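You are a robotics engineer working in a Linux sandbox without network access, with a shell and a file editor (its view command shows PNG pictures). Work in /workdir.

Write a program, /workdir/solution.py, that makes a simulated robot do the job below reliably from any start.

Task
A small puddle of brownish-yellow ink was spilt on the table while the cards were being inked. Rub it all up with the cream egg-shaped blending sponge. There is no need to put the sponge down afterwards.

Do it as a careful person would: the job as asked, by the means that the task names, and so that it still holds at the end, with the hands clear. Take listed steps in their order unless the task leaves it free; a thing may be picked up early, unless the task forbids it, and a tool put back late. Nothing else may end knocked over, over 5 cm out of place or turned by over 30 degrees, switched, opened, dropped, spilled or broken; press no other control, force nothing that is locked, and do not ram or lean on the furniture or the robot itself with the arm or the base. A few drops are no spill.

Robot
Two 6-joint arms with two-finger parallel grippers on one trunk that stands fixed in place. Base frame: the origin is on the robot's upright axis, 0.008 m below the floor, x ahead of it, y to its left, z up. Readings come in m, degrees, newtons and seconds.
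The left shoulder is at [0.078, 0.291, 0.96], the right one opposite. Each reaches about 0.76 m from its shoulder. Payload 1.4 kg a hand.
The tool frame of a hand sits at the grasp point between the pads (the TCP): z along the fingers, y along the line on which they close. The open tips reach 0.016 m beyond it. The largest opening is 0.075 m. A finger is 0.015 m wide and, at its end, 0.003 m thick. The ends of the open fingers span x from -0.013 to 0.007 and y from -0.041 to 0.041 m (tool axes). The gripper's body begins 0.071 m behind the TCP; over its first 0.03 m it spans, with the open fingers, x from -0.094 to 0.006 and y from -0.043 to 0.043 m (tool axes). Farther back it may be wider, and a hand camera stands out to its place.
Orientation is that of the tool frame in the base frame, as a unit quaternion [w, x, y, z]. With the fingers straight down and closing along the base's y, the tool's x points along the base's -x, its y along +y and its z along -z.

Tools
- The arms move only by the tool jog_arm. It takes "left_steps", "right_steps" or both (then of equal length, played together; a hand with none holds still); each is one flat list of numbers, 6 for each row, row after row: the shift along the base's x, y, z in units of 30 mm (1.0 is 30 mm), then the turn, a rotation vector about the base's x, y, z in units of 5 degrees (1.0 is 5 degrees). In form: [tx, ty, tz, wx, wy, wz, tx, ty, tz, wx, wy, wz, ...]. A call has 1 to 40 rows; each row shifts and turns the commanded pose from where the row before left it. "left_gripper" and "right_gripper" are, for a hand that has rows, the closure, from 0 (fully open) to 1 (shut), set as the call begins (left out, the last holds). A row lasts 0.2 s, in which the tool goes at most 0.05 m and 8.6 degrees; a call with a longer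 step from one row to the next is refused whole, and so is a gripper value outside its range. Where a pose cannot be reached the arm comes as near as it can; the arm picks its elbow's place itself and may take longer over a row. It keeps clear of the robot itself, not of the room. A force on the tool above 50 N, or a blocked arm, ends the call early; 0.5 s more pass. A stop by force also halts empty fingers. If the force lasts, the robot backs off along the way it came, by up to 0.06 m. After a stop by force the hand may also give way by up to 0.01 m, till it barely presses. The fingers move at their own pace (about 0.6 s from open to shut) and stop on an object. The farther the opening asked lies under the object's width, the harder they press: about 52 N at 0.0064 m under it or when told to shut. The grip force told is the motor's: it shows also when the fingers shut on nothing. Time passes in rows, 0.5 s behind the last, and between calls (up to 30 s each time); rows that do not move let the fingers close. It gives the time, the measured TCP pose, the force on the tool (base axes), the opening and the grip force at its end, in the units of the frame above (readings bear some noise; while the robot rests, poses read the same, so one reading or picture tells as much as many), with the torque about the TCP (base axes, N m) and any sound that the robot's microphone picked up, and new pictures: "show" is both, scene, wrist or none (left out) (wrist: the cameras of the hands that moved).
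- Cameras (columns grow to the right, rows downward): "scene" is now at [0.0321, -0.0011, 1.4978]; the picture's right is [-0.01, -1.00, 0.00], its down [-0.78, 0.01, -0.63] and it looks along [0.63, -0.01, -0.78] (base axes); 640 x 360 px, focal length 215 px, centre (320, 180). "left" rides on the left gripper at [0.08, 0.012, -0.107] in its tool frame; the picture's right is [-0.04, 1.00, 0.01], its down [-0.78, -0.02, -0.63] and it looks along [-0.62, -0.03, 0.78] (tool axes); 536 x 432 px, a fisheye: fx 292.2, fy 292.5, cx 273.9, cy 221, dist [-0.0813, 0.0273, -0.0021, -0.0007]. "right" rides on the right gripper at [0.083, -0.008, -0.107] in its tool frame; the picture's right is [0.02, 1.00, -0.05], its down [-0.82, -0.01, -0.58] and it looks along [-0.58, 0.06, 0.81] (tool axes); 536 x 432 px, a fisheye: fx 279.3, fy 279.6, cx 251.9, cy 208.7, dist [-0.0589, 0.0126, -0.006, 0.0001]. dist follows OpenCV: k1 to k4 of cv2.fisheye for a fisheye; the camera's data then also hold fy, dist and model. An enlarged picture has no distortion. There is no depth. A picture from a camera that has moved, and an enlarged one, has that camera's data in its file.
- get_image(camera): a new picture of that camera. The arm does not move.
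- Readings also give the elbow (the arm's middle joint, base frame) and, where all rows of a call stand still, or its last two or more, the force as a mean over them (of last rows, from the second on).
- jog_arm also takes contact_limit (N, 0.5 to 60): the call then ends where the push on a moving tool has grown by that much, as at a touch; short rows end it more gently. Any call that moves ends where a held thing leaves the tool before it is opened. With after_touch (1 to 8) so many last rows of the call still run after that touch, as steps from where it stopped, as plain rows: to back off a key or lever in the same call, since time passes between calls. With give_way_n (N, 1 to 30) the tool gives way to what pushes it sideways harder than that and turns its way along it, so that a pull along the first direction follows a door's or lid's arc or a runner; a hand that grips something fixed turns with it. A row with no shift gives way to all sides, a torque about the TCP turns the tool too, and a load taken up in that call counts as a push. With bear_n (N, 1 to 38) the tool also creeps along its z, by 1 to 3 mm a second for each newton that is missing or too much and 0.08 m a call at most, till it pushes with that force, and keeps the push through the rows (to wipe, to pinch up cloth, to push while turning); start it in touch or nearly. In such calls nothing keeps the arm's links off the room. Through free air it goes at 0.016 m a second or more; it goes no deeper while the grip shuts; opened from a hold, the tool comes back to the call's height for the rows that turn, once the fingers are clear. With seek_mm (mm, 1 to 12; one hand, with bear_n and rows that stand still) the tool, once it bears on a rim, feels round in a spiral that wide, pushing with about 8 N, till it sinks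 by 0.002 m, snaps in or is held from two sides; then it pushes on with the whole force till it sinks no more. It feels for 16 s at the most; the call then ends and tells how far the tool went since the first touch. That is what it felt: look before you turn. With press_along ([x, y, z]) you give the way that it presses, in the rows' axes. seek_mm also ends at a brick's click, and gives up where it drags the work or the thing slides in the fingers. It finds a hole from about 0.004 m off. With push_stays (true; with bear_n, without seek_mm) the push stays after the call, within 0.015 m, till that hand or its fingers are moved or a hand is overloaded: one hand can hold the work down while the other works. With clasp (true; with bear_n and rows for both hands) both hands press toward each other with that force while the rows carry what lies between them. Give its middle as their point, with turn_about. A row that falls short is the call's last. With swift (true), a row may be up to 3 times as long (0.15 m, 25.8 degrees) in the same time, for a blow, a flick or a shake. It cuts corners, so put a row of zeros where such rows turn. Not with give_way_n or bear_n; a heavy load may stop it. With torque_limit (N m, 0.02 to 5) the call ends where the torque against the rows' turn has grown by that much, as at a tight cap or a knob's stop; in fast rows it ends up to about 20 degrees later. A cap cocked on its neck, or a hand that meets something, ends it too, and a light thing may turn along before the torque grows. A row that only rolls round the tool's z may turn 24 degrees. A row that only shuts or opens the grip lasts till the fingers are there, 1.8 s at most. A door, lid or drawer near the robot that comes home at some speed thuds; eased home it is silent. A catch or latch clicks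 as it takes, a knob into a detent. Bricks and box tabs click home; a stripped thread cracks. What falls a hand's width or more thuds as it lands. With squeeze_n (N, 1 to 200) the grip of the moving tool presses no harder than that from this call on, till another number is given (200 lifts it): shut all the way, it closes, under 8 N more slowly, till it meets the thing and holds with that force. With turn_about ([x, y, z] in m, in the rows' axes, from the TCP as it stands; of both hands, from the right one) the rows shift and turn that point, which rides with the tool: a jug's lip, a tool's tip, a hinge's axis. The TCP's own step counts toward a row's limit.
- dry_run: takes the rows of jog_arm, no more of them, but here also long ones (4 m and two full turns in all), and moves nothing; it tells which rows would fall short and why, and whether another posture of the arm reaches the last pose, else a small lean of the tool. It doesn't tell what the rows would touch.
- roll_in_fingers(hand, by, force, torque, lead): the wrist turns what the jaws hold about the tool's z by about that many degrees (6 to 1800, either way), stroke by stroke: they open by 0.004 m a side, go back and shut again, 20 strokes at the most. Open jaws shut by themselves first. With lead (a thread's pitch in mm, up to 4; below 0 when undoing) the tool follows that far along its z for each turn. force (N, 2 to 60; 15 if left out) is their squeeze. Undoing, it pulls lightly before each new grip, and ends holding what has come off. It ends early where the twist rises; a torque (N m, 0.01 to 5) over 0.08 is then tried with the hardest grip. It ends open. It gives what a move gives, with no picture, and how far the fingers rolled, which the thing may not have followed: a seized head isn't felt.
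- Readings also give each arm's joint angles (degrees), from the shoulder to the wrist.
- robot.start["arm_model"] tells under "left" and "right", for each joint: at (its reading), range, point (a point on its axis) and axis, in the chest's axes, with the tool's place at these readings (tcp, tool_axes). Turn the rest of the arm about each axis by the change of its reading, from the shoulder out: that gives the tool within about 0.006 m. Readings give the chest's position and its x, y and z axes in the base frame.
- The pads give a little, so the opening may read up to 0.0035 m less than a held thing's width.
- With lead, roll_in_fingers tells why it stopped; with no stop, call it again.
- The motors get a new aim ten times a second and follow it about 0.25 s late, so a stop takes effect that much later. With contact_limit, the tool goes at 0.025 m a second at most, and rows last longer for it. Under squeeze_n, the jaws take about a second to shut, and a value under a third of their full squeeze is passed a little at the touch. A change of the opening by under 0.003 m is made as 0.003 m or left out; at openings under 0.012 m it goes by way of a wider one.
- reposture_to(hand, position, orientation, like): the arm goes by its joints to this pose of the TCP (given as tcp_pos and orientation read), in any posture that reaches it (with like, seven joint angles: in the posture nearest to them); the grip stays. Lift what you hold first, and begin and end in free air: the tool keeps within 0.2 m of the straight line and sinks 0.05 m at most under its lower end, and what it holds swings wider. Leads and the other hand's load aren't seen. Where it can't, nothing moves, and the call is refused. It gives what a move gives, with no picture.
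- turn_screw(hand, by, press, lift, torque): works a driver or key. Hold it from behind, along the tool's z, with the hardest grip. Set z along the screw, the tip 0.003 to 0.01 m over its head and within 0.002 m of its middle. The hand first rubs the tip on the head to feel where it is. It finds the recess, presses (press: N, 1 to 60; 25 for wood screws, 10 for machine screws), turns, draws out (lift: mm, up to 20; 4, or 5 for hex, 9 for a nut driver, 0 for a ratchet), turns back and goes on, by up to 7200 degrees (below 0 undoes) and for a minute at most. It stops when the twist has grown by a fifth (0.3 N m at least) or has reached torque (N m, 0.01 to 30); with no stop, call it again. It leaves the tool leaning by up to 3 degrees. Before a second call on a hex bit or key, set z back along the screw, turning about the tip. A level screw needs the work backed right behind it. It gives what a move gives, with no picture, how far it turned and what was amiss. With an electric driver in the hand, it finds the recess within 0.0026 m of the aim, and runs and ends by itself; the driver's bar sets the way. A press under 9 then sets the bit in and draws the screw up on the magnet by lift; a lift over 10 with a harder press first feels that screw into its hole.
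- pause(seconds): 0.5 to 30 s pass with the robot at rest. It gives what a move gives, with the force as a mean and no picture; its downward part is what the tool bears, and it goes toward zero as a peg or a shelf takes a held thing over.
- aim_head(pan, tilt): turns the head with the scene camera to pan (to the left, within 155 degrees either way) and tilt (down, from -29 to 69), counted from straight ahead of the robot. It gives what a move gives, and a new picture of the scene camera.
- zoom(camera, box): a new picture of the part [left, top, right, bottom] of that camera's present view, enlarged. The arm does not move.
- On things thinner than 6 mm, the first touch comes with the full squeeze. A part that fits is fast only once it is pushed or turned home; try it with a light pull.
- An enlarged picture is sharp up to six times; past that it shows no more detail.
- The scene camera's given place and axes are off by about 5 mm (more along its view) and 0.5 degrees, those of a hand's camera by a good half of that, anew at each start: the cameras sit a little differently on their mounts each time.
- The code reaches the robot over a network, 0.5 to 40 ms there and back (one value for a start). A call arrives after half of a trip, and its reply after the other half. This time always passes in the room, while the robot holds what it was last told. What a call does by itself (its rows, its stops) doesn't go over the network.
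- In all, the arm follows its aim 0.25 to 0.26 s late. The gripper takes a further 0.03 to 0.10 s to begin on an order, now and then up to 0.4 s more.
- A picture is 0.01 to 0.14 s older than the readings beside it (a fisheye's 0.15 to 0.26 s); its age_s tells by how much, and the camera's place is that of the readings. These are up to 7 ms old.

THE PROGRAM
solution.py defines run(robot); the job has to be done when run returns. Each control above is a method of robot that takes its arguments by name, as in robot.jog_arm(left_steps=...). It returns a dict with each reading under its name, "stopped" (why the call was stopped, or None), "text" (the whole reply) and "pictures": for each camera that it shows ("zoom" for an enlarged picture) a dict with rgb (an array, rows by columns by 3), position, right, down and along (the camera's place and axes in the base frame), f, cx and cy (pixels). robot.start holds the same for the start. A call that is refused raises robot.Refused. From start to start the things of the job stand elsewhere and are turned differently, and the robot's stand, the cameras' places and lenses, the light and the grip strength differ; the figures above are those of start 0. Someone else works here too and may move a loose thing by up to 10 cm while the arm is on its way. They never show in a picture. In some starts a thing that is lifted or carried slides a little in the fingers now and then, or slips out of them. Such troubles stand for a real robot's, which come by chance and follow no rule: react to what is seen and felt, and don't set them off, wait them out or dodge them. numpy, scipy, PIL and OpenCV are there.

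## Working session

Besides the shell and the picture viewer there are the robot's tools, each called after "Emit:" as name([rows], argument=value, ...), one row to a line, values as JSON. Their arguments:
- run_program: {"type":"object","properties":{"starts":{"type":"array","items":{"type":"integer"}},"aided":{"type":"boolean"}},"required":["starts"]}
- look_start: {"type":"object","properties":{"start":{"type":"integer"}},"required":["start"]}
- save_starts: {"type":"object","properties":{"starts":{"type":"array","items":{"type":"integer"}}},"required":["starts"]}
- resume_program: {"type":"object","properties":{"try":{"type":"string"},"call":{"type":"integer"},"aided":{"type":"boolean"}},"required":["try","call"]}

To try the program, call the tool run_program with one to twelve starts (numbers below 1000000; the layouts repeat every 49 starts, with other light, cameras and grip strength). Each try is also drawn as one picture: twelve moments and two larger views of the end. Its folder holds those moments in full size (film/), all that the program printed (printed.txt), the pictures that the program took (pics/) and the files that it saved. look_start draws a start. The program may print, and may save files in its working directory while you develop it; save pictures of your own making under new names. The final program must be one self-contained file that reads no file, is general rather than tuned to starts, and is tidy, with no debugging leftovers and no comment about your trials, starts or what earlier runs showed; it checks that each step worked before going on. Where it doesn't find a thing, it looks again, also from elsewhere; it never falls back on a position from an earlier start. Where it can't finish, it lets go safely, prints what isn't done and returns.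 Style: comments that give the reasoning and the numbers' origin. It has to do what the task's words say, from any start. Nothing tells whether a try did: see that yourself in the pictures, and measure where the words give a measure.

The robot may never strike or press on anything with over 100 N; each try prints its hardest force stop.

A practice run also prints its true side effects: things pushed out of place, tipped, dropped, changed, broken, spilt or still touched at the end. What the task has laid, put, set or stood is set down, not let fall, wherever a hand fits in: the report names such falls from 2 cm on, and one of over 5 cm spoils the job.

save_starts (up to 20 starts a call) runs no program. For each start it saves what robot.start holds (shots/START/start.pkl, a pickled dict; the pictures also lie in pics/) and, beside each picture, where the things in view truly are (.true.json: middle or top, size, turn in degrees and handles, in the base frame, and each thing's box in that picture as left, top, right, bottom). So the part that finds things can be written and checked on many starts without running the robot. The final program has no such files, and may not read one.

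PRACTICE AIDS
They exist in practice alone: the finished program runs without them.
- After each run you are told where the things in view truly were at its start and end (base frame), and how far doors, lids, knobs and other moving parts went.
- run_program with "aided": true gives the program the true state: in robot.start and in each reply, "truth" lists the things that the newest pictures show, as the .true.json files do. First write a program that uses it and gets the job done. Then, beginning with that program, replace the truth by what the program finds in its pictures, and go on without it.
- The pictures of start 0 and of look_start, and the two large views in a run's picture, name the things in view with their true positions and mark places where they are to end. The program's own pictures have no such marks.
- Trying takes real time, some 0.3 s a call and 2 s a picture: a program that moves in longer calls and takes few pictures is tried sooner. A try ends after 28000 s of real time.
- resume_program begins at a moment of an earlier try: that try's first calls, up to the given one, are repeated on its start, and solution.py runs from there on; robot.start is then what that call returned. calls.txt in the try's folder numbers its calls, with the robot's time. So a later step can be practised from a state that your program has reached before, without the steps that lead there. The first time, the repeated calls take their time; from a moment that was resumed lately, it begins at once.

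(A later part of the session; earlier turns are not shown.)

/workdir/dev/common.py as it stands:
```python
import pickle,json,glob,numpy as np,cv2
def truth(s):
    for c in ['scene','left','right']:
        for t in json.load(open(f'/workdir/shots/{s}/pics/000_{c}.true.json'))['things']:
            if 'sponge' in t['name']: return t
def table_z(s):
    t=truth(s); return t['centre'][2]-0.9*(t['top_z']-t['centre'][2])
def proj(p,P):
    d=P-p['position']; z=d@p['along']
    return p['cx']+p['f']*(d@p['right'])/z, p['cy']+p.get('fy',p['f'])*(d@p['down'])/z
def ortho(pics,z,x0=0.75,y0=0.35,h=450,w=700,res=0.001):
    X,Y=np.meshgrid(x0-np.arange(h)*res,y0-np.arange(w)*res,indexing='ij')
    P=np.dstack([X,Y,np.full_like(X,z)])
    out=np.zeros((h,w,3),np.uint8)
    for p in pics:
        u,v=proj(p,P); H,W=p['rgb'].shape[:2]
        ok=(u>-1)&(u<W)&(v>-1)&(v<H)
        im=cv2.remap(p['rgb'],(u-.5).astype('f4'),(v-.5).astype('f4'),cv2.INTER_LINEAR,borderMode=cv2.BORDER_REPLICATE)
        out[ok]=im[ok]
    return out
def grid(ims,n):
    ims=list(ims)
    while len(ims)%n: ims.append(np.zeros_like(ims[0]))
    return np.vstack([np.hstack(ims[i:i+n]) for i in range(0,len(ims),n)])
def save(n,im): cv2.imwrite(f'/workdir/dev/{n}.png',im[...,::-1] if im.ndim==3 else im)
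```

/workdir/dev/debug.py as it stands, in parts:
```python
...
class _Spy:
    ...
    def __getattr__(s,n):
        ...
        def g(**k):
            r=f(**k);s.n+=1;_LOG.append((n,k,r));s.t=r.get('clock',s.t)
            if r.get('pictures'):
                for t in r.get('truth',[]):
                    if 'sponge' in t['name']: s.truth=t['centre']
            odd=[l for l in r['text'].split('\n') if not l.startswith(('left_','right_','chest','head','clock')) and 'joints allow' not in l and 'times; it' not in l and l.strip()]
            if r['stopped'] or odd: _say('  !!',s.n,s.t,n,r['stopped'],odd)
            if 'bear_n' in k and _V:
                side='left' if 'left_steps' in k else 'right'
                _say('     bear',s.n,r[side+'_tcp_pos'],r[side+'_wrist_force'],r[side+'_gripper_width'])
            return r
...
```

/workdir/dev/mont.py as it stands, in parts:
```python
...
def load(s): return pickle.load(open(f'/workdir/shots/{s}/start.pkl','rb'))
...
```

View /workdir/dev/a.png

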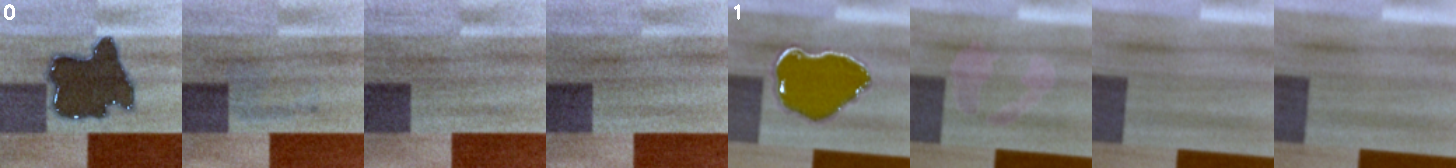

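View /workdir/dev/b.png

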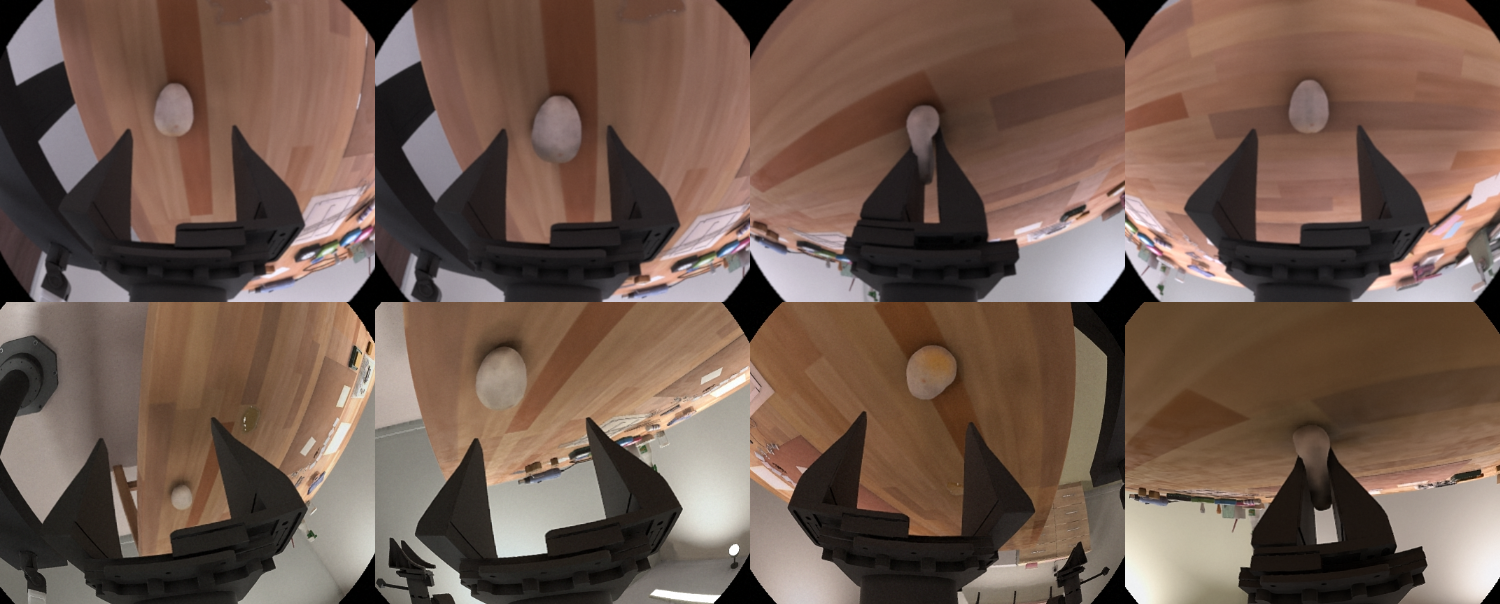

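```bash
cd /workdir/dev; sed -i "s/and 'times; it' not in l/and 'times; it' not in l and l!='taken'/" debug.py; grep -v -e taken -e bear ../runs/008_start1/dbg.txt | sed -n 5,30p | cut -c1-175; python3 -c "
from common import *
np.set_printoptions(precision=1,suppress=True)
for s,side,rng in[(0,'left',range(15,34)),(1,'right',range(15,30))]:
  L=pickle.load(open(f'../runs/008_start{s}/log.pkl','rb'));cmd=np.array(pickle.load(open(f'../shots/{s}/start.pkl','rb'))[side+'_tcp_pos'])
  for i,(n,k,r) in enumerate(L,1):
    if side+'_steps' in k:
        d=np.reshape(k[side+'_steps'],(-1,6))[:,:3].sum(0)*.03;cmd=cmd+d
        if i in rng:print(i,r['clock'],'step',d*1000,'z',r[side+'_tcp_pos'][2],'off',(r[side+'_tcp_pos']-cmd)*1000)
"
```

```text
#12 15.0 choose_hands ['right', 'left', 6.8, 0.1, 1.6, 5.5]
#15 21.2 look ok q0.61 z 0.9380 shift [-4.  8. -3.] turn [ 1.7 -1.  -1. ] | right place [ 0.463 -0.173  1.022] h 83.5 tip 70.5 lean 15 roll 36 span 0.493 w 0.0749
#15 21.2 spot_sponge [ 0.457 -0.178  0.96 ] h-142 r0.0221 sl1.19 rg0.028 truth [0.457, -0.184, 0.962]
#20 27.0 look ok q0.60 z 0.9373 shift [-3.  8. -4.] turn [ 1.6 -1.3 -1.3] | right place [ 0.458 -0.179  0.971] h 33.9 tip 25.3 lean 8 roll 36 span 0.486 w 0.0749
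#20 27.0 spot_sponge [ 0.457 -0.179  0.959] h-144 r0.0220 sl1.15 rg0.028 truth [0.457, -0.184, 0.962]
#24 35.2 set_fingers right place [ 0.457 -0.179  0.96 ] h 23.0 tip 14.7 lean 8 roll 36 span 0.481 w 0.0101
#26 37.0 pick_up True right place [ 0.459 -0.178  0.978] h 40.9 tip 32.0 lean 10 roll 36 span 0.483 w 0.0098
#28 41.4 look ok q0.54 z 0.9373 shift [-4.  8. -5.] turn [ 1.8 -0.6 -1.3] | right place [ 0.379 -0.003  0.981] h 43.3 tip 33.9 lean 13 roll 31 span 0.489 w 0.0098
#32 46.9 set_fingers right place [0.38  0.    0.957] h 19.6 tip 8.8 lean 12 roll 30 span 0.481 w 0.0749
#34 48.7 look ok q0.58 z 0.9371 shift [-5.  8. -6.] turn [ 1.7  0.1 -1.1] | right place [ 0.378 -0.001  1.012] h 75.3 tip 62.7 lean 16 roll 30 span 0.494 w 0.0749
#34 48.7 spot_sponge [0.383 0.003 0.959] h-111 r0.0219 sl1.16 rg0.030 truth [0.382, -0.001, 0.962]
#34 48.7 choose_hands ['left', 'left', 0.2, 0.2, 1.6, 5.5]
#38 61.1 look ok q0.64 z 0.9390 shift [ 6. 12. -5.] turn [ 2.6  0.6 -1.2] | left place [0.391 0.004 1.016] h 76.7 tip 62.2 lean 13 roll -64 span 0.493 w 0.0749
#38 61.1 spot_sponge [0.384 0.008 0.961] h-110 r0.0218 sl1.34 rg0.032 truth [0.382, -0.001, 0.962]
#44 67.4 look ok q0.63 z 0.9402 shift [ 4. 11. -4.] turn [ 2.2  0.7 -1.4] | left place [0.383 0.007 0.972] h 32.1 tip 22.7 lean 9 roll -65 span 0.487 w 0.0749
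#44 67.4 spot_sponge [0.383 0.009 0.962] h-110 r0.0215 sl1.33 rg0.030 truth [0.382, -0.001, 0.962]
#47 74.3 set_fingers left place [0.384 0.01  0.957] h 16.9 tip 8.6 lean 7 roll -65 span 0.488 w 0.0109
#49 76.3 pick_up True left place [0.384 0.01  0.975] h 35.1 tip 26.2 lean 9 roll -65 span 0.484 w 0.0109
#51 80.2 look ok q0.81 z 0.9402 shift [-1. 12. -4.] turn [ 2.1  1.6 -1.4] | left place [0.535 0.088 0.987] h 46.8 tip 35.7 lean 29 roll 3 span 0.489 w 0.0109
#61 117.3 look ok q0.74 z 0.9402 shift [-2.  8. -4.] turn [ 1.5  1.  -1.4] | left place [0.558 0.112 0.954] h 13.9 tip 1.6 lean 39 roll -1 span 0.441 w 0.0105
#60 117.3 rub True left place [0.558 0.116 0.953] h 13.1 tip 0.9 lean 38 roll -1 span 0.441 w 0.0105 truth [0.557, 0.104, 0.962]
#67 125.2 inspect (0, (True,))
#69 128.7 look ok q0.76 z 0.9402 shift [ 0. 14. -5.] turn [ 2.   1.7 -1.2] | left place [0.548 0.094 0.969] h 28.5 tip 17.5 lean 29 roll 3 span 0.490 w 0.0105
#79 165.6 look FAIL q0.00 z 0.9402 shift [ 0. 14. -5.] turn [ 2.   1.7 -1.2] | left place [0.557 0.113 0.953] h 12.4 tip 0.1 lean 39 roll -1 span 0.437 w 0.0105
#78 165.6 rub True left place [0.557 0.113 0.953] h 12.4 tip 0.1 lean 39 roll -1 span 0.437 w 0.0105 truth [0.555, 0.099, 0.962]
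#84 172.4 inspect (0, (True,))
16 29.6 step [ -30.  -195.8 -156.4] z 0.9168 off [0.8 0.6 5.2]
18 31.1 step [-9.  -2.4 -0.1] z 0.9058 off [ 0.8  1.6 -5.7]
19 32.2 step [-0.1 -1.  10.9] z 0.9151 off [ 0.7  2.3 -7.4]
20 34.1 step [  0.1  -0.6 -47.4] z 0.8706 off [ 0.6  2.  -4.4]
22 35.5 step [  0.3   0.6 -14.1] z 0.8642 off [1.5 0.4 3.3]
23 36.5 step [-0.9  1.6 -7.7] z 0.8584 off [ 1.2 -0.1  5.2]
24 37.4 step [ 0.4  0.5 -1.9] z 0.8582 off [ 1.3 -0.6  6.9]
25 41.9 step [0. 0. 0.] z 0.8518 off [0.8 0.1 0.5]
26 43.0 step [-0.  -0.  20.7] z 0.865 off [-1.7  2.5 -7.1]
27 43.9 step [ 2.5 -2.4  7.5] z 0.8762 off [ 0.   0.8 -3.4]
28 44.8 step [-1.7  1.7 -3.7] z 0.8722 off [ 0.3  0.9 -3.7]
29 47.9 step [ 66.6 112.7  -0.3] z 0.8706 off [-1.3  0.1 -5. ]
31 49.4 step [ 7.2  5.1 -9.9] z 0.8661 off [-1.2 -2.2  0.4]
32 50.3 step [-0.1  2.3 -5.4] z 0.8635 off [-0.3 -3.   3.2]
33 52.4 step [0. 0. 0.] z 0.8515 off [ 1.8 -3.8 -8.8]
16 22.5 step [-5.  -5.8 -0. ] z 1.0246 off [ 1.4  1.1 -3.3]
17 23.8 step [-2.3 -1.7  7.6] z 1.0318 off [ 1.1  1.2 -3.7]
18 25.9 step [  1.4   0.3 -48.6] z 0.9926 off [-1.2 -0.3  5.6]
19 27.0 step [ 2.3  1.5 -9.4] z 0.9836 off [-1.9 -0.7  6. ]
21 28.4 step [ -0.8   0.  -12. ] z 0.9669 off [-2.3 -0.8  1.2]
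22 29.4 step [0.4 0.1 4.7] z 0.9667 off [-0.7 -0.3 -3.7]
23 30.3 step [-1.5 -0.5  4.9] z 0.9704 off [-0.6 -0.4 -5. ]
24 35.2 step [0. 0. 0.] z 0.9727 off [-0.7 -0.1 -2.7]
25 36.1 step [-0.3 -0.1 14.8] z 0.9827 off [-1.4 -0.5 -7.5]
26 37.0 step [0.7 0.4 4.8] z 0.9904 off [-0.2  0.1 -4.6]
27 41.4 step [-77.5 177.1  -3.1] z 0.994 off [ 0.7 -2.7  2. ]
29 43.0 step [  0.7   2.8 -21.3] z 0.9767 off [ 1.9 -1.   6. ]
```

```bash
cd /workdir; wc -l dev/core.py; cat dev/core.py | sed -n 1,420p
```

```text
944 dev/core.py
"""Rub up the puddle of ink with the egg-shaped blending sponge.

1. With the arms out of the way, the head camera maps the table and finds ink and sponge.
2. A hand camera's picture is laid onto that map by the pattern of the wood. This gives the
   table's height and the hand's true pose, which the motors' readings miss by some degrees.
3. A hand takes the sponge across its waist. Where no hand reaches both sponge and ink well,
   the nearer hand first sets the sponge down within reach of the other.
4. The sponge is rubbed over the ink in slow, overlapping strokes, round after round, until
   the head camera sees no ink and a further round changes nothing.

Lengths are in metres and angles in degrees. Places are those of the head camera's map.
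"""
import itertools

import cv2
import numpy as np
from scipy import ndimage
from scipy.spatial.transform import Rotation

UP = np.array([0.0, 0.0, 1.0])
FINGERS_DOWN = np.diag([-1.0, 1.0, -1.0])
OUTWARD = {"left": 1.0, "right": -1.0}      # the sign of y on each arm's own side

# The arm's links, as robot.start["arm_model"] gives them.
UPPER_ARM = 0.264
FOREARM = np.hypot(0.245, 0.060)
FOREARM_KINK = np.arctan2(0.060, 0.245)
SHOULDER_OUT = 0.020                        # from the upright first axis to the second
WRIST_DROP = 0.074                          # from the wrist's first axis to its second
WRIST_IN_TOOL = np.array([-0.044, 0.0, -0.1663])
CAMERA_IN_TOOL = np.array([0.082, 0.0, -0.107])

# Where the sponge's middle is held. The tips end 0.016 beyond the TCP, so they reach 7 mm
# past its middle, and about 12 mm of the 40 mm thick sponge stand out beyond them.
HOLD_IN_TOOL = np.array([-0.003, 0.0, 0.009])
PINCHED_HALF_SIZE = np.array([0.026, 0.011, 0.021])   # the squeezed sponge, in tool axes
SQUEEZE_N = 30          # pinches the foam to about 8 mm, firm against the drag of rubbing
EMPTY_WIDTH = 0.003     # shut fingers read less than this when they hold nothing
PRESS_N = 2             # the joints' friction adds to it; the foam gives about 1 mm per newton

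TABLE_HEIGHTS = np.arange(0.76, 1.0, 0.01)  # a work table, with room for the 8 % change of size
TRAVEL_Z = 1.06         # fingertips pass over the sponge even on the highest of these tables
HOVER = 0.06            # over the grip: the open tips are then 30 mm over the sponge
CARRY = 0.016           # the sponge is carried low, so that it cannot fall far


class Unfinished(Exception):
    """A step failed and further tries did not mend it."""


def unit(v):
    return v / np.linalg.norm(v, axis=-1, keepdims=True)


def level(v):
    """The level part of a vector."""
    return v * [1.0, 1.0, 0.0]


def bearing(v):
    return np.degrees(np.arctan2(v[..., 1], v[..., 0]))


# ------------------------------------------------------------------------------- cameras

def project(view, points):
    """The pixels (column, row) at which a camera sees these points."""
    offset = points - view["position"]
    x, y, z = (offset @ view[axis] for axis in ("right", "down", "along"))
    if view.get("model") == "fisheye":
        r = np.hypot(x, y) + 1e-9
        angle = np.arctan2(r, z)
        scale = angle * np.polyval([*view["dist"][::-1], 1.0], angle ** 2) / r
        scale = np.where(angle < 1.1, scale, 1e6)       # the lens's circle ends at 1.1 rad
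    else:
        scale = 1.0 / np.maximum(z, 1e-6)
    return np.stack([view["cx"] - 0.5 + view["f"] * x * scale,
                     view["cy"] - 0.5 + view.get("fy", view["f"]) * y * scale], axis=-1)


def rays(view, pixels):
    """The lines of sight through pixels of an undistorted view."""
    slope = (pixels + 0.5 - [view["cx"], view["cy"]]) / view["f"]
    return view["along"] + slope[..., :1] * view["right"] + slope[..., 1:] * view["down"]


def on_plane(view, pixels, z):
    """Where the lines of sight through pixels meet the height z."""
    sight = rays(view, pixels)
    return view["position"] + sight * (z - view["position"][2]) / sight[..., 2:]


def pixel_grid(rows, columns):
    return np.dstack(np.meshgrid(np.arange(columns), np.arange(rows))).astype(float)


def sample(image, pixels):
    where = np.clip(pixels, -1, 4000).astype(np.float32).reshape(len(pixels), -1, 2)
    values = cv2.remap(image, where, None, cv2.INTER_LINEAR, borderMode=cv2.BORDER_REPLICATE)
    return values.reshape(pixels.shape[:-1] + image.shape[2:])


def inset(image, pixels):
    """How far pixels lie inside an image's border; below 0 outside."""
    return np.minimum(pixels, np.array(image.shape[1::-1]) - 1 - pixels).min(axis=-1)


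def view_from_above(pictures, middle, rows, columns):
    """Pictures from one place, redrawn as one that looks straight down from there.

    A pixel is 1 mm at the height of `middle`. Level things keep their shape in such a view
    at whatever height they lie; only the scale changes.
    """
    position = pictures[0]["position"]
    ahead, left, above = (middle - position) * 1000
    view = dict(position=position, right=np.array([0.0, -1, 0]), down=np.array([-1.0, 0, 0]),
                along=-UP, f=-above, cx=columns / 2 + left, cy=rows / 2 + ahead)
    points = on_plane(view, pixel_grid(rows, columns), middle[2])
    total, weights = 0.0, 1e-6
    for picture in pictures:
        pixels = project(picture, points)
        weight = np.clip(inset(picture["rgb"], pixels), 0, 40)[..., None]   # soft seams
        total = total + weight * sample(picture["rgb"], pixels)
        weights = weights + weight
    return dict(view, rgb=(total / weights).astype(np.float32))


def moved_camera(view, shift, turn):
    axes = {axis: turn.apply(view[axis]) for axis in ("right", "down", "along")}
    return dict(view, position=view["position"] + shift, **axes)


# ------------------------------------------------------------------------ finding things

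def tones(rgb, blur=1.0):
    """Brightness and two tints, as logarithms, so that light and colour cast only add to them.

    The tints are scaled up to vary about as much over the wood as its brightness does.
    """
    r, g, b = cv2.split(np.log(cv2.GaussianBlur(rgb.astype(np.float32), (0, 0), blur) + 8))
    return np.dstack([g, 2.5 * (g - r), 1.5 * (b - g)])


def warm(rgb):
    """Pixels that are coloured like wood, not grey like the robot, the floor or paper."""
    smooth = cv2.GaussianBlur(rgb.astype(np.float32), (0, 0), 1.5)
    warmth = smooth[..., 0] - smooth[..., 2]
    return ndimage.minimum_filter(warmth > 0.4 * np.percentile(warmth, 80), 7)


def grain_slope(tone):
    """The slope of the wood's grain against the rows: that of most edges within 20 degrees."""
    doubled = ((cv2.Sobel(tone, -1, 0, 1, ksize=5)
                + 1j * cv2.Sobel(tone, -1, 1, 0, ksize=5)) ** 2).sum(axis=2)
    doubled = cv2.blur(doubled.real, (31, 9)) + 1j * cv2.blur(doubled.imag, (31, 9))
    angle, strength = np.angle(doubled) / 2, np.abs(doubled)
    return -np.tan(np.median(angle[(np.abs(angle) < 0.35) & (strength > np.median(strength))]))


def bare_wood(tone, slope, length=205):
    """The table without small things: a median along the grain.

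    It keeps the long staves with their ends and drops what is under half of `length` wide.
    """
    pixels = pixel_grid(*tone.shape[:2])
    shear = np.dstack([0 * pixels[..., 0], slope * (pixels[..., 0] - tone.shape[1] / 2)])
    straight = sample(cv2.blur(tone, (5, 1)), (pixels + shear)[:, ::5])
    median = ndimage.median_filter(straight, size=(1, length // 5, 1))
    return sample(median, (pixels - shear) / [5, 1])


def peaks(score, count):
    """The pixels of the highest local maxima."""
    rows, columns = np.nonzero((score == ndimage.maximum_filter(score, 31)) & (score > 0))
    best = np.argsort(-score[rows, columns])[:count]
    return np.column_stack([columns[best], rows[best]]).astype(float)


def filled(image, outline, grow=0):
    """The mask of an outline, grown by so many pixels (shrunk, below 0)."""
    mask = np.zeros(image.shape[:2], np.uint8)
    corners = [outline.round().astype(np.int32)]
    cv2.fillPoly(mask, corners, 1)
    cv2.polylines(mask, corners, True, int(grow >= 0), 2 * abs(grow) + 1)
    return mask > 0


def ellipse(outline):
    """Middle, half axes (short, long) and their directions (columns) of an outline's area."""
    m = cv2.moments(outline.astype(np.float32))
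    spread, directions = np.linalg.eigh([[m["mu20"], m["mu11"]], [m["mu11"], m["mu02"]]])
    return np.array([m["m10"], m["m01"]]) / m["m00"], 2 * np.sqrt(spread / m["m00"]), directions


def trace_outline(tone, seed, clear_edge, stiffness):
    """The closed line round a seed that best follows edges, and their strength along it.

    Dynamic programming picks one radius on each of 72 spokes. It goes round twice and keeps
    the middle lap, whose ends meet. Edges count less and less beyond `clear_edge`.
    """
    count = 72
    angles = np.arange(count) * 2 * np.pi / count
    spokes = np.column_stack([np.cos(angles), np.sin(angles)])[:, None]
    radii = np.arange(10.0, 58.0)
    pixels = seed + spokes * radii[:, None]
    edges = np.linalg.norm(sample(tone, pixels + 1.2 * spokes)
                           - sample(tone, pixels - 1.2 * spokes), axis=2)
    jump_cost = stiffness * (radii[:, None] - radii) ** 2
    total, came_from = np.zeros(len(radii)), []
    for gain in np.tile(edges / (edges + clear_edge), (2, 1)):
        choices = total - jump_cost
        came_from.append(choices.argmax(axis=1))
        total = choices.max(axis=1) + gain
    path, radius = np.zeros(count, int), total.argmax()
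    for spoke in range(2 * count - 1, count // 2 - 1, -1):
        path[spoke % count], radius = radius, came_from[spoke][radius]
    return pixels[np.arange(count), path], edges[np.arange(count), path]


def outlines(tone, seeds, clear_edge, stiffness):
    """The outlines round these seeds, each traced anew from its own middle till it settles."""
    for seed in seeds:
        for _ in range(3):
            outline, edges = trace_outline(tone, seed, clear_edge, stiffness)
            seed = ellipse(outline)[0]
        if inset(tone, outline).min() > 2:
            yield outline, edges


def band(image, outline, near, far):
    """The values of an image from `near` to `far` pixels outside an outline."""
    return image[filled(image, outline, far) & ~filled(image, outline, near)]


def spread(values):
    """How much a set of colours differs, without its outliers."""
    return np.linalg.norm(np.subtract(*np.percentile(values, [85, 15], axis=0)))


def clutter(contrast):
    """From 0.1 on bare wood to 1.1 among other things."""
    return 0.1 + cv2.blur((np.linalg.norm(contrast, axis=2) > 0.08).astype(np.float32), (151, 151))


class Sponge:
    """An egg that lies on its side, as its outline in one view tells it."""

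    def __init__(self, view, outline, table):
        self.table, self.eye = table, view["position"]
        sights = unit(rays(view, outline))
        towards = unit(sights.mean(axis=0))
        across = unit(np.cross(towards, [0.0, 1.0, 0.0]))
        plane = np.array([across, np.cross(towards, across)])
        flat = 1000 * (sights / (sights @ towards)[:, None]) @ plane.T      # in milliradians
        middle, half, directions = ellipse(flat)
        self.sight = unit(towards + middle / 1000 @ plane)
        self.half_angle = half[0] / 1000
        self.slimness = half[1] / half[0]
        self.raggedness = np.linalg.norm((flat - middle) @ directions / half, axis=1).std()
        # The long axis is level and lies in the plane of the sight and the outline's long axis.
        long_way = directions[:, 1] @ plane
        self.heading = bearing(long_way - self.sight * long_way[2] / self.sight[2])

    @property
    def radius(self):
        """Its waist looks equally thick from all sides, and its middle is one radius up."""
        return self.half_angle * (self.eye[2] - self.table.z) / (self.half_angle - self.sight[2])

    @property
    def middle(self):
        return self.eye + self.sight * self.radius / self.half_angle


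def find_sponge(view, tone, contrast, seeds, table):
    """The most sponge-like thing at these seeds, or None.

    It is a smooth oval about 40 mm thick and 55 mm long, paler than the wood. Unlike paper or
    a lamp's reflection it is shaded and has a shadow at its foot.
    """
    best, best_score = None, 0.0
    for outline, edges in outlines(tone, seeds, clear_edge=0.08, stiffness=0.03):
        sponge = Sponge(view, outline, table)
        inside = filled(tone, outline, -3)
        paleness = np.percentile(contrast[inside][:, :2].sum(axis=1), 75)
        shadow = -np.percentile(band(contrast[..., 0], outline, 1, 6), 8)
        edge = np.percentile(edges, 20)
        crowd = np.percentile(np.linalg.norm(band(contrast, outline, 10, 25), axis=1), 75)
        fits = (0.014 < sponge.radius < 0.028 and sponge.slimness < 1.7
                and sponge.raggedness < 0.07 and edge > 0.08 and paleness > 0.1
                and shadow > 0.12 and spread(tone[inside]) > 0.06)
        score = min(edge, 0.3) * min(shadow, 0.5) / (sponge.raggedness + 0.02) / (crowd + 0.1)
        if fits and score > best_score:
            best, best_score = sponge, score
    return best


def pale_spots(contrast):
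    return cv2.GaussianBlur(contrast[..., 0] + contrast[..., 1], (0, 0), 6)


def slanted_edges(tone, slope):
    """The strength of edges that run neither along nor across the grain, as no stave's do."""
    dx, dy = (cv2.Sobel(tone, -1, *order, ksize=5) / 128 for order in ((1, 0), (0, 1)))
    return np.minimum(np.linalg.norm(dx + slope * dy, axis=2),
                      np.linalg.norm(dy - slope * dx, axis=2))


def ink_candidates(tone, contrast, slope):
    """Outlines that may be the puddle's, each with a score.

    The ink can be as brown as the wood, so it is told by its form: a patch of one even colour,
    no lighter than the bare wood round it, with a sharp rim that winds across the grain.
    """
    slanted = slanted_edges(tone, slope)
    patches = np.minimum(np.linalg.norm(cv2.GaussianBlur(contrast, (0, 0), 6), axis=2), 0.15)
    rims = np.clip(slanted - 0.008, 0, 0.02)
    seeds = [peaks(cv2.GaussianBlur(hint, (0, 0), blur) / clutter(contrast), 10)
             for hint, blur in ((patches, 8), (rims, 20))]
    for outline, edges in outlines(tone, np.vstack(seeds), clear_edge=0.04, stiffness=0.012):
        inside = filled(tone, outline, -4)
        lighter = np.median(tone[inside][:, 0]) - np.median(band(tone[..., 0], outline, 4, 12))
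        if ellipse(outline)[1][0] < 14 or not -0.7 < lighter < 0.12:
            continue
        course = bearing(np.roll(outline, 3, axis=0) - outline) - np.degrees(np.arctan(slope))
        winding = np.mean((np.abs((course + 45) % 90 - 45) > 12) * np.minimum(edges / 0.12, 1))
        closed = min(np.percentile(edges, 8) / 0.08, 1)
        crowd = np.median(np.linalg.norm(band(contrast, outline, 10, 25), axis=1))
        yield winding * closed / (spread(tone[inside]) + 0.06) / (crowd + 0.04), outline


# --------------------------------------------------- laying a hand's picture onto the map

def wood_layers(view):
    return np.dstack([tones(view["rgb"], 1.2), warm(view["rgb"]).astype(np.float32)])


def wood_at(view, layers, points):
    """The tones that a view shows at points of the table, and where it truly shows wood."""
    pixels = project(view, points)
    values = sample(layers, pixels)
    steep = unit(view["position"] - points)[..., 2] > 0.4     # flatter sights smear the pattern
    return values[..., :3], steep & (values[..., 3] > 0.9) & (inset(layers, pixels) > 1)


def pattern(tone, seen, fine, wide):
    """The detail between two blurs, at even contrast, so that two cameras give the same."""
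    weight = seen.astype(np.float32)[..., None]

    def mean(values, blur):
        return (cv2.GaussianBlur(values * weight, (0, 0), blur)
                / (cv2.GaussianBlur(weight, (0, 0), blur)[..., None] + 1e-4))

    detail = mean(tone, fine) - mean(tone, wide)
    return weight * detail / np.sqrt(mean(detail ** 2, wide).sum(axis=2, keepdims=True) + 1e-4)


def square(middle, half, cell):
    """A level grid of points; x goes with its rows and y with its columns."""
    steps = np.arange(-half, half, cell)
    x, y = np.meshgrid(steps, steps, indexing="ij")
    return middle + np.dstack([x, y, 0 * x])


def refine_camera(camera, layers, chart, chart_layers, middle):
    """Gauss-Newton steps on a camera's six freedoms, from coarse to fine.

    Returns the camera and how well its pattern then agrees with the map's, from 0 to 1.
    """
    for cell, fine, wide, steps in ((0.004, 1.5, 6, 8), (0.004, 0.7, 3, 6), (0.002, 0.8, 4, 4)):
        points = square(middle, 0.26, cell)
        charted, on_chart = wood_at(chart, chart_layers, points)
        for _ in range(steps):
            tone, seen = wood_at(camera, layers, points)
            a, b = (pattern(t, seen & on_chart, fine, wide) for t in (tone, charted))
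            both = ndimage.binary_erosion(seen & on_chart, iterations=2)
            if both.sum() * cell ** 2 < 0.01:       # under 10 by 10 cm says too little
                return camera, 0.0
            agreement = (2 * cv2.GaussianBlur((a * b).sum(axis=2), (0, 0), wide)
                         / cv2.GaussianBlur((a * a + b * b).sum(axis=2) + 2e-3, (0, 0), wide))[both]
            dx, dy = (d[both] for d in np.gradient((a + b) / 2, cell, axis=(0, 1)))
            sight = (points[both] - camera["position"])[:, None]
            dz = -(dx * sight[..., 0] + dy * sight[..., 1]) / sight[..., 2]
            by_shift = np.stack([dx, dy, dz], axis=-1)
            weight = np.clip(agreement, 0.1, 1)[:, None]    # shadows and moved things count less
            slopes = np.concatenate([by_shift, np.cross(sight, by_shift)], axis=-1)
            slopes = (slopes * weight[..., None]).reshape(-1, 6)
            misfit = ((a - b)[both] * weight).ravel()
            step = np.linalg.solve(slopes.T @ slopes + np.eye(6), slopes.T @ misfit)
            camera = moved_camera(camera, step[:3], Rotation.from_rotvec(step[3:]))
    return camera, agreement.mean()


def match_to_map(camera, chart, heights):
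    """The camera's true pose over a table at the best of these heights: (camera, z) or None."""
    layers, chart_layers = wood_layers(camera), wood_layers(chart)
    cell, reach = 0.004, 10         # 40 mm each way cover an error of 6 degrees
    guesses = []
    for z in heights:
        points = square(np.array([0.55, 0.0, z]), 0.4, cell)
        tone, seen = wood_at(camera, layers, points)
        charted, on_chart = wood_at(chart, chart_layers, points)
        both = seen & on_chart
        if both.any():
            padded = np.pad(pattern(charted, on_chart, 0.8, 4), [(reach,), (reach,), (0,)])
            score = cv2.matchTemplate(padded, pattern(tone, seen, 0.8, 4), cv2.TM_CCORR)
            row, column = np.unravel_index(score.argmax(), score.shape)
            guesses.append((score.max() / np.sqrt(both.sum() + 500), points[both].mean(axis=0),
                            cell * np.array([row - reach, column - reach, 0])))
    for _, middle, shift in sorted(guesses, key=lambda guess: -guess[0])[:3]:
        sight = middle - camera["position"]
        aimed = moved_camera(camera, 0, Rotation.align_vectors(sight + shift, sight)[0])
        fitted, agreement = refine_camera(aimed, layers, chart, chart_layers, middle)
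        if agreement > 0.5:         # the same wood gives about 0.8, other wood under 0.4
            return fitted, middle[2]
    return None


class Table:
    """The head camera's map of the table and what has been measured on it."""
```

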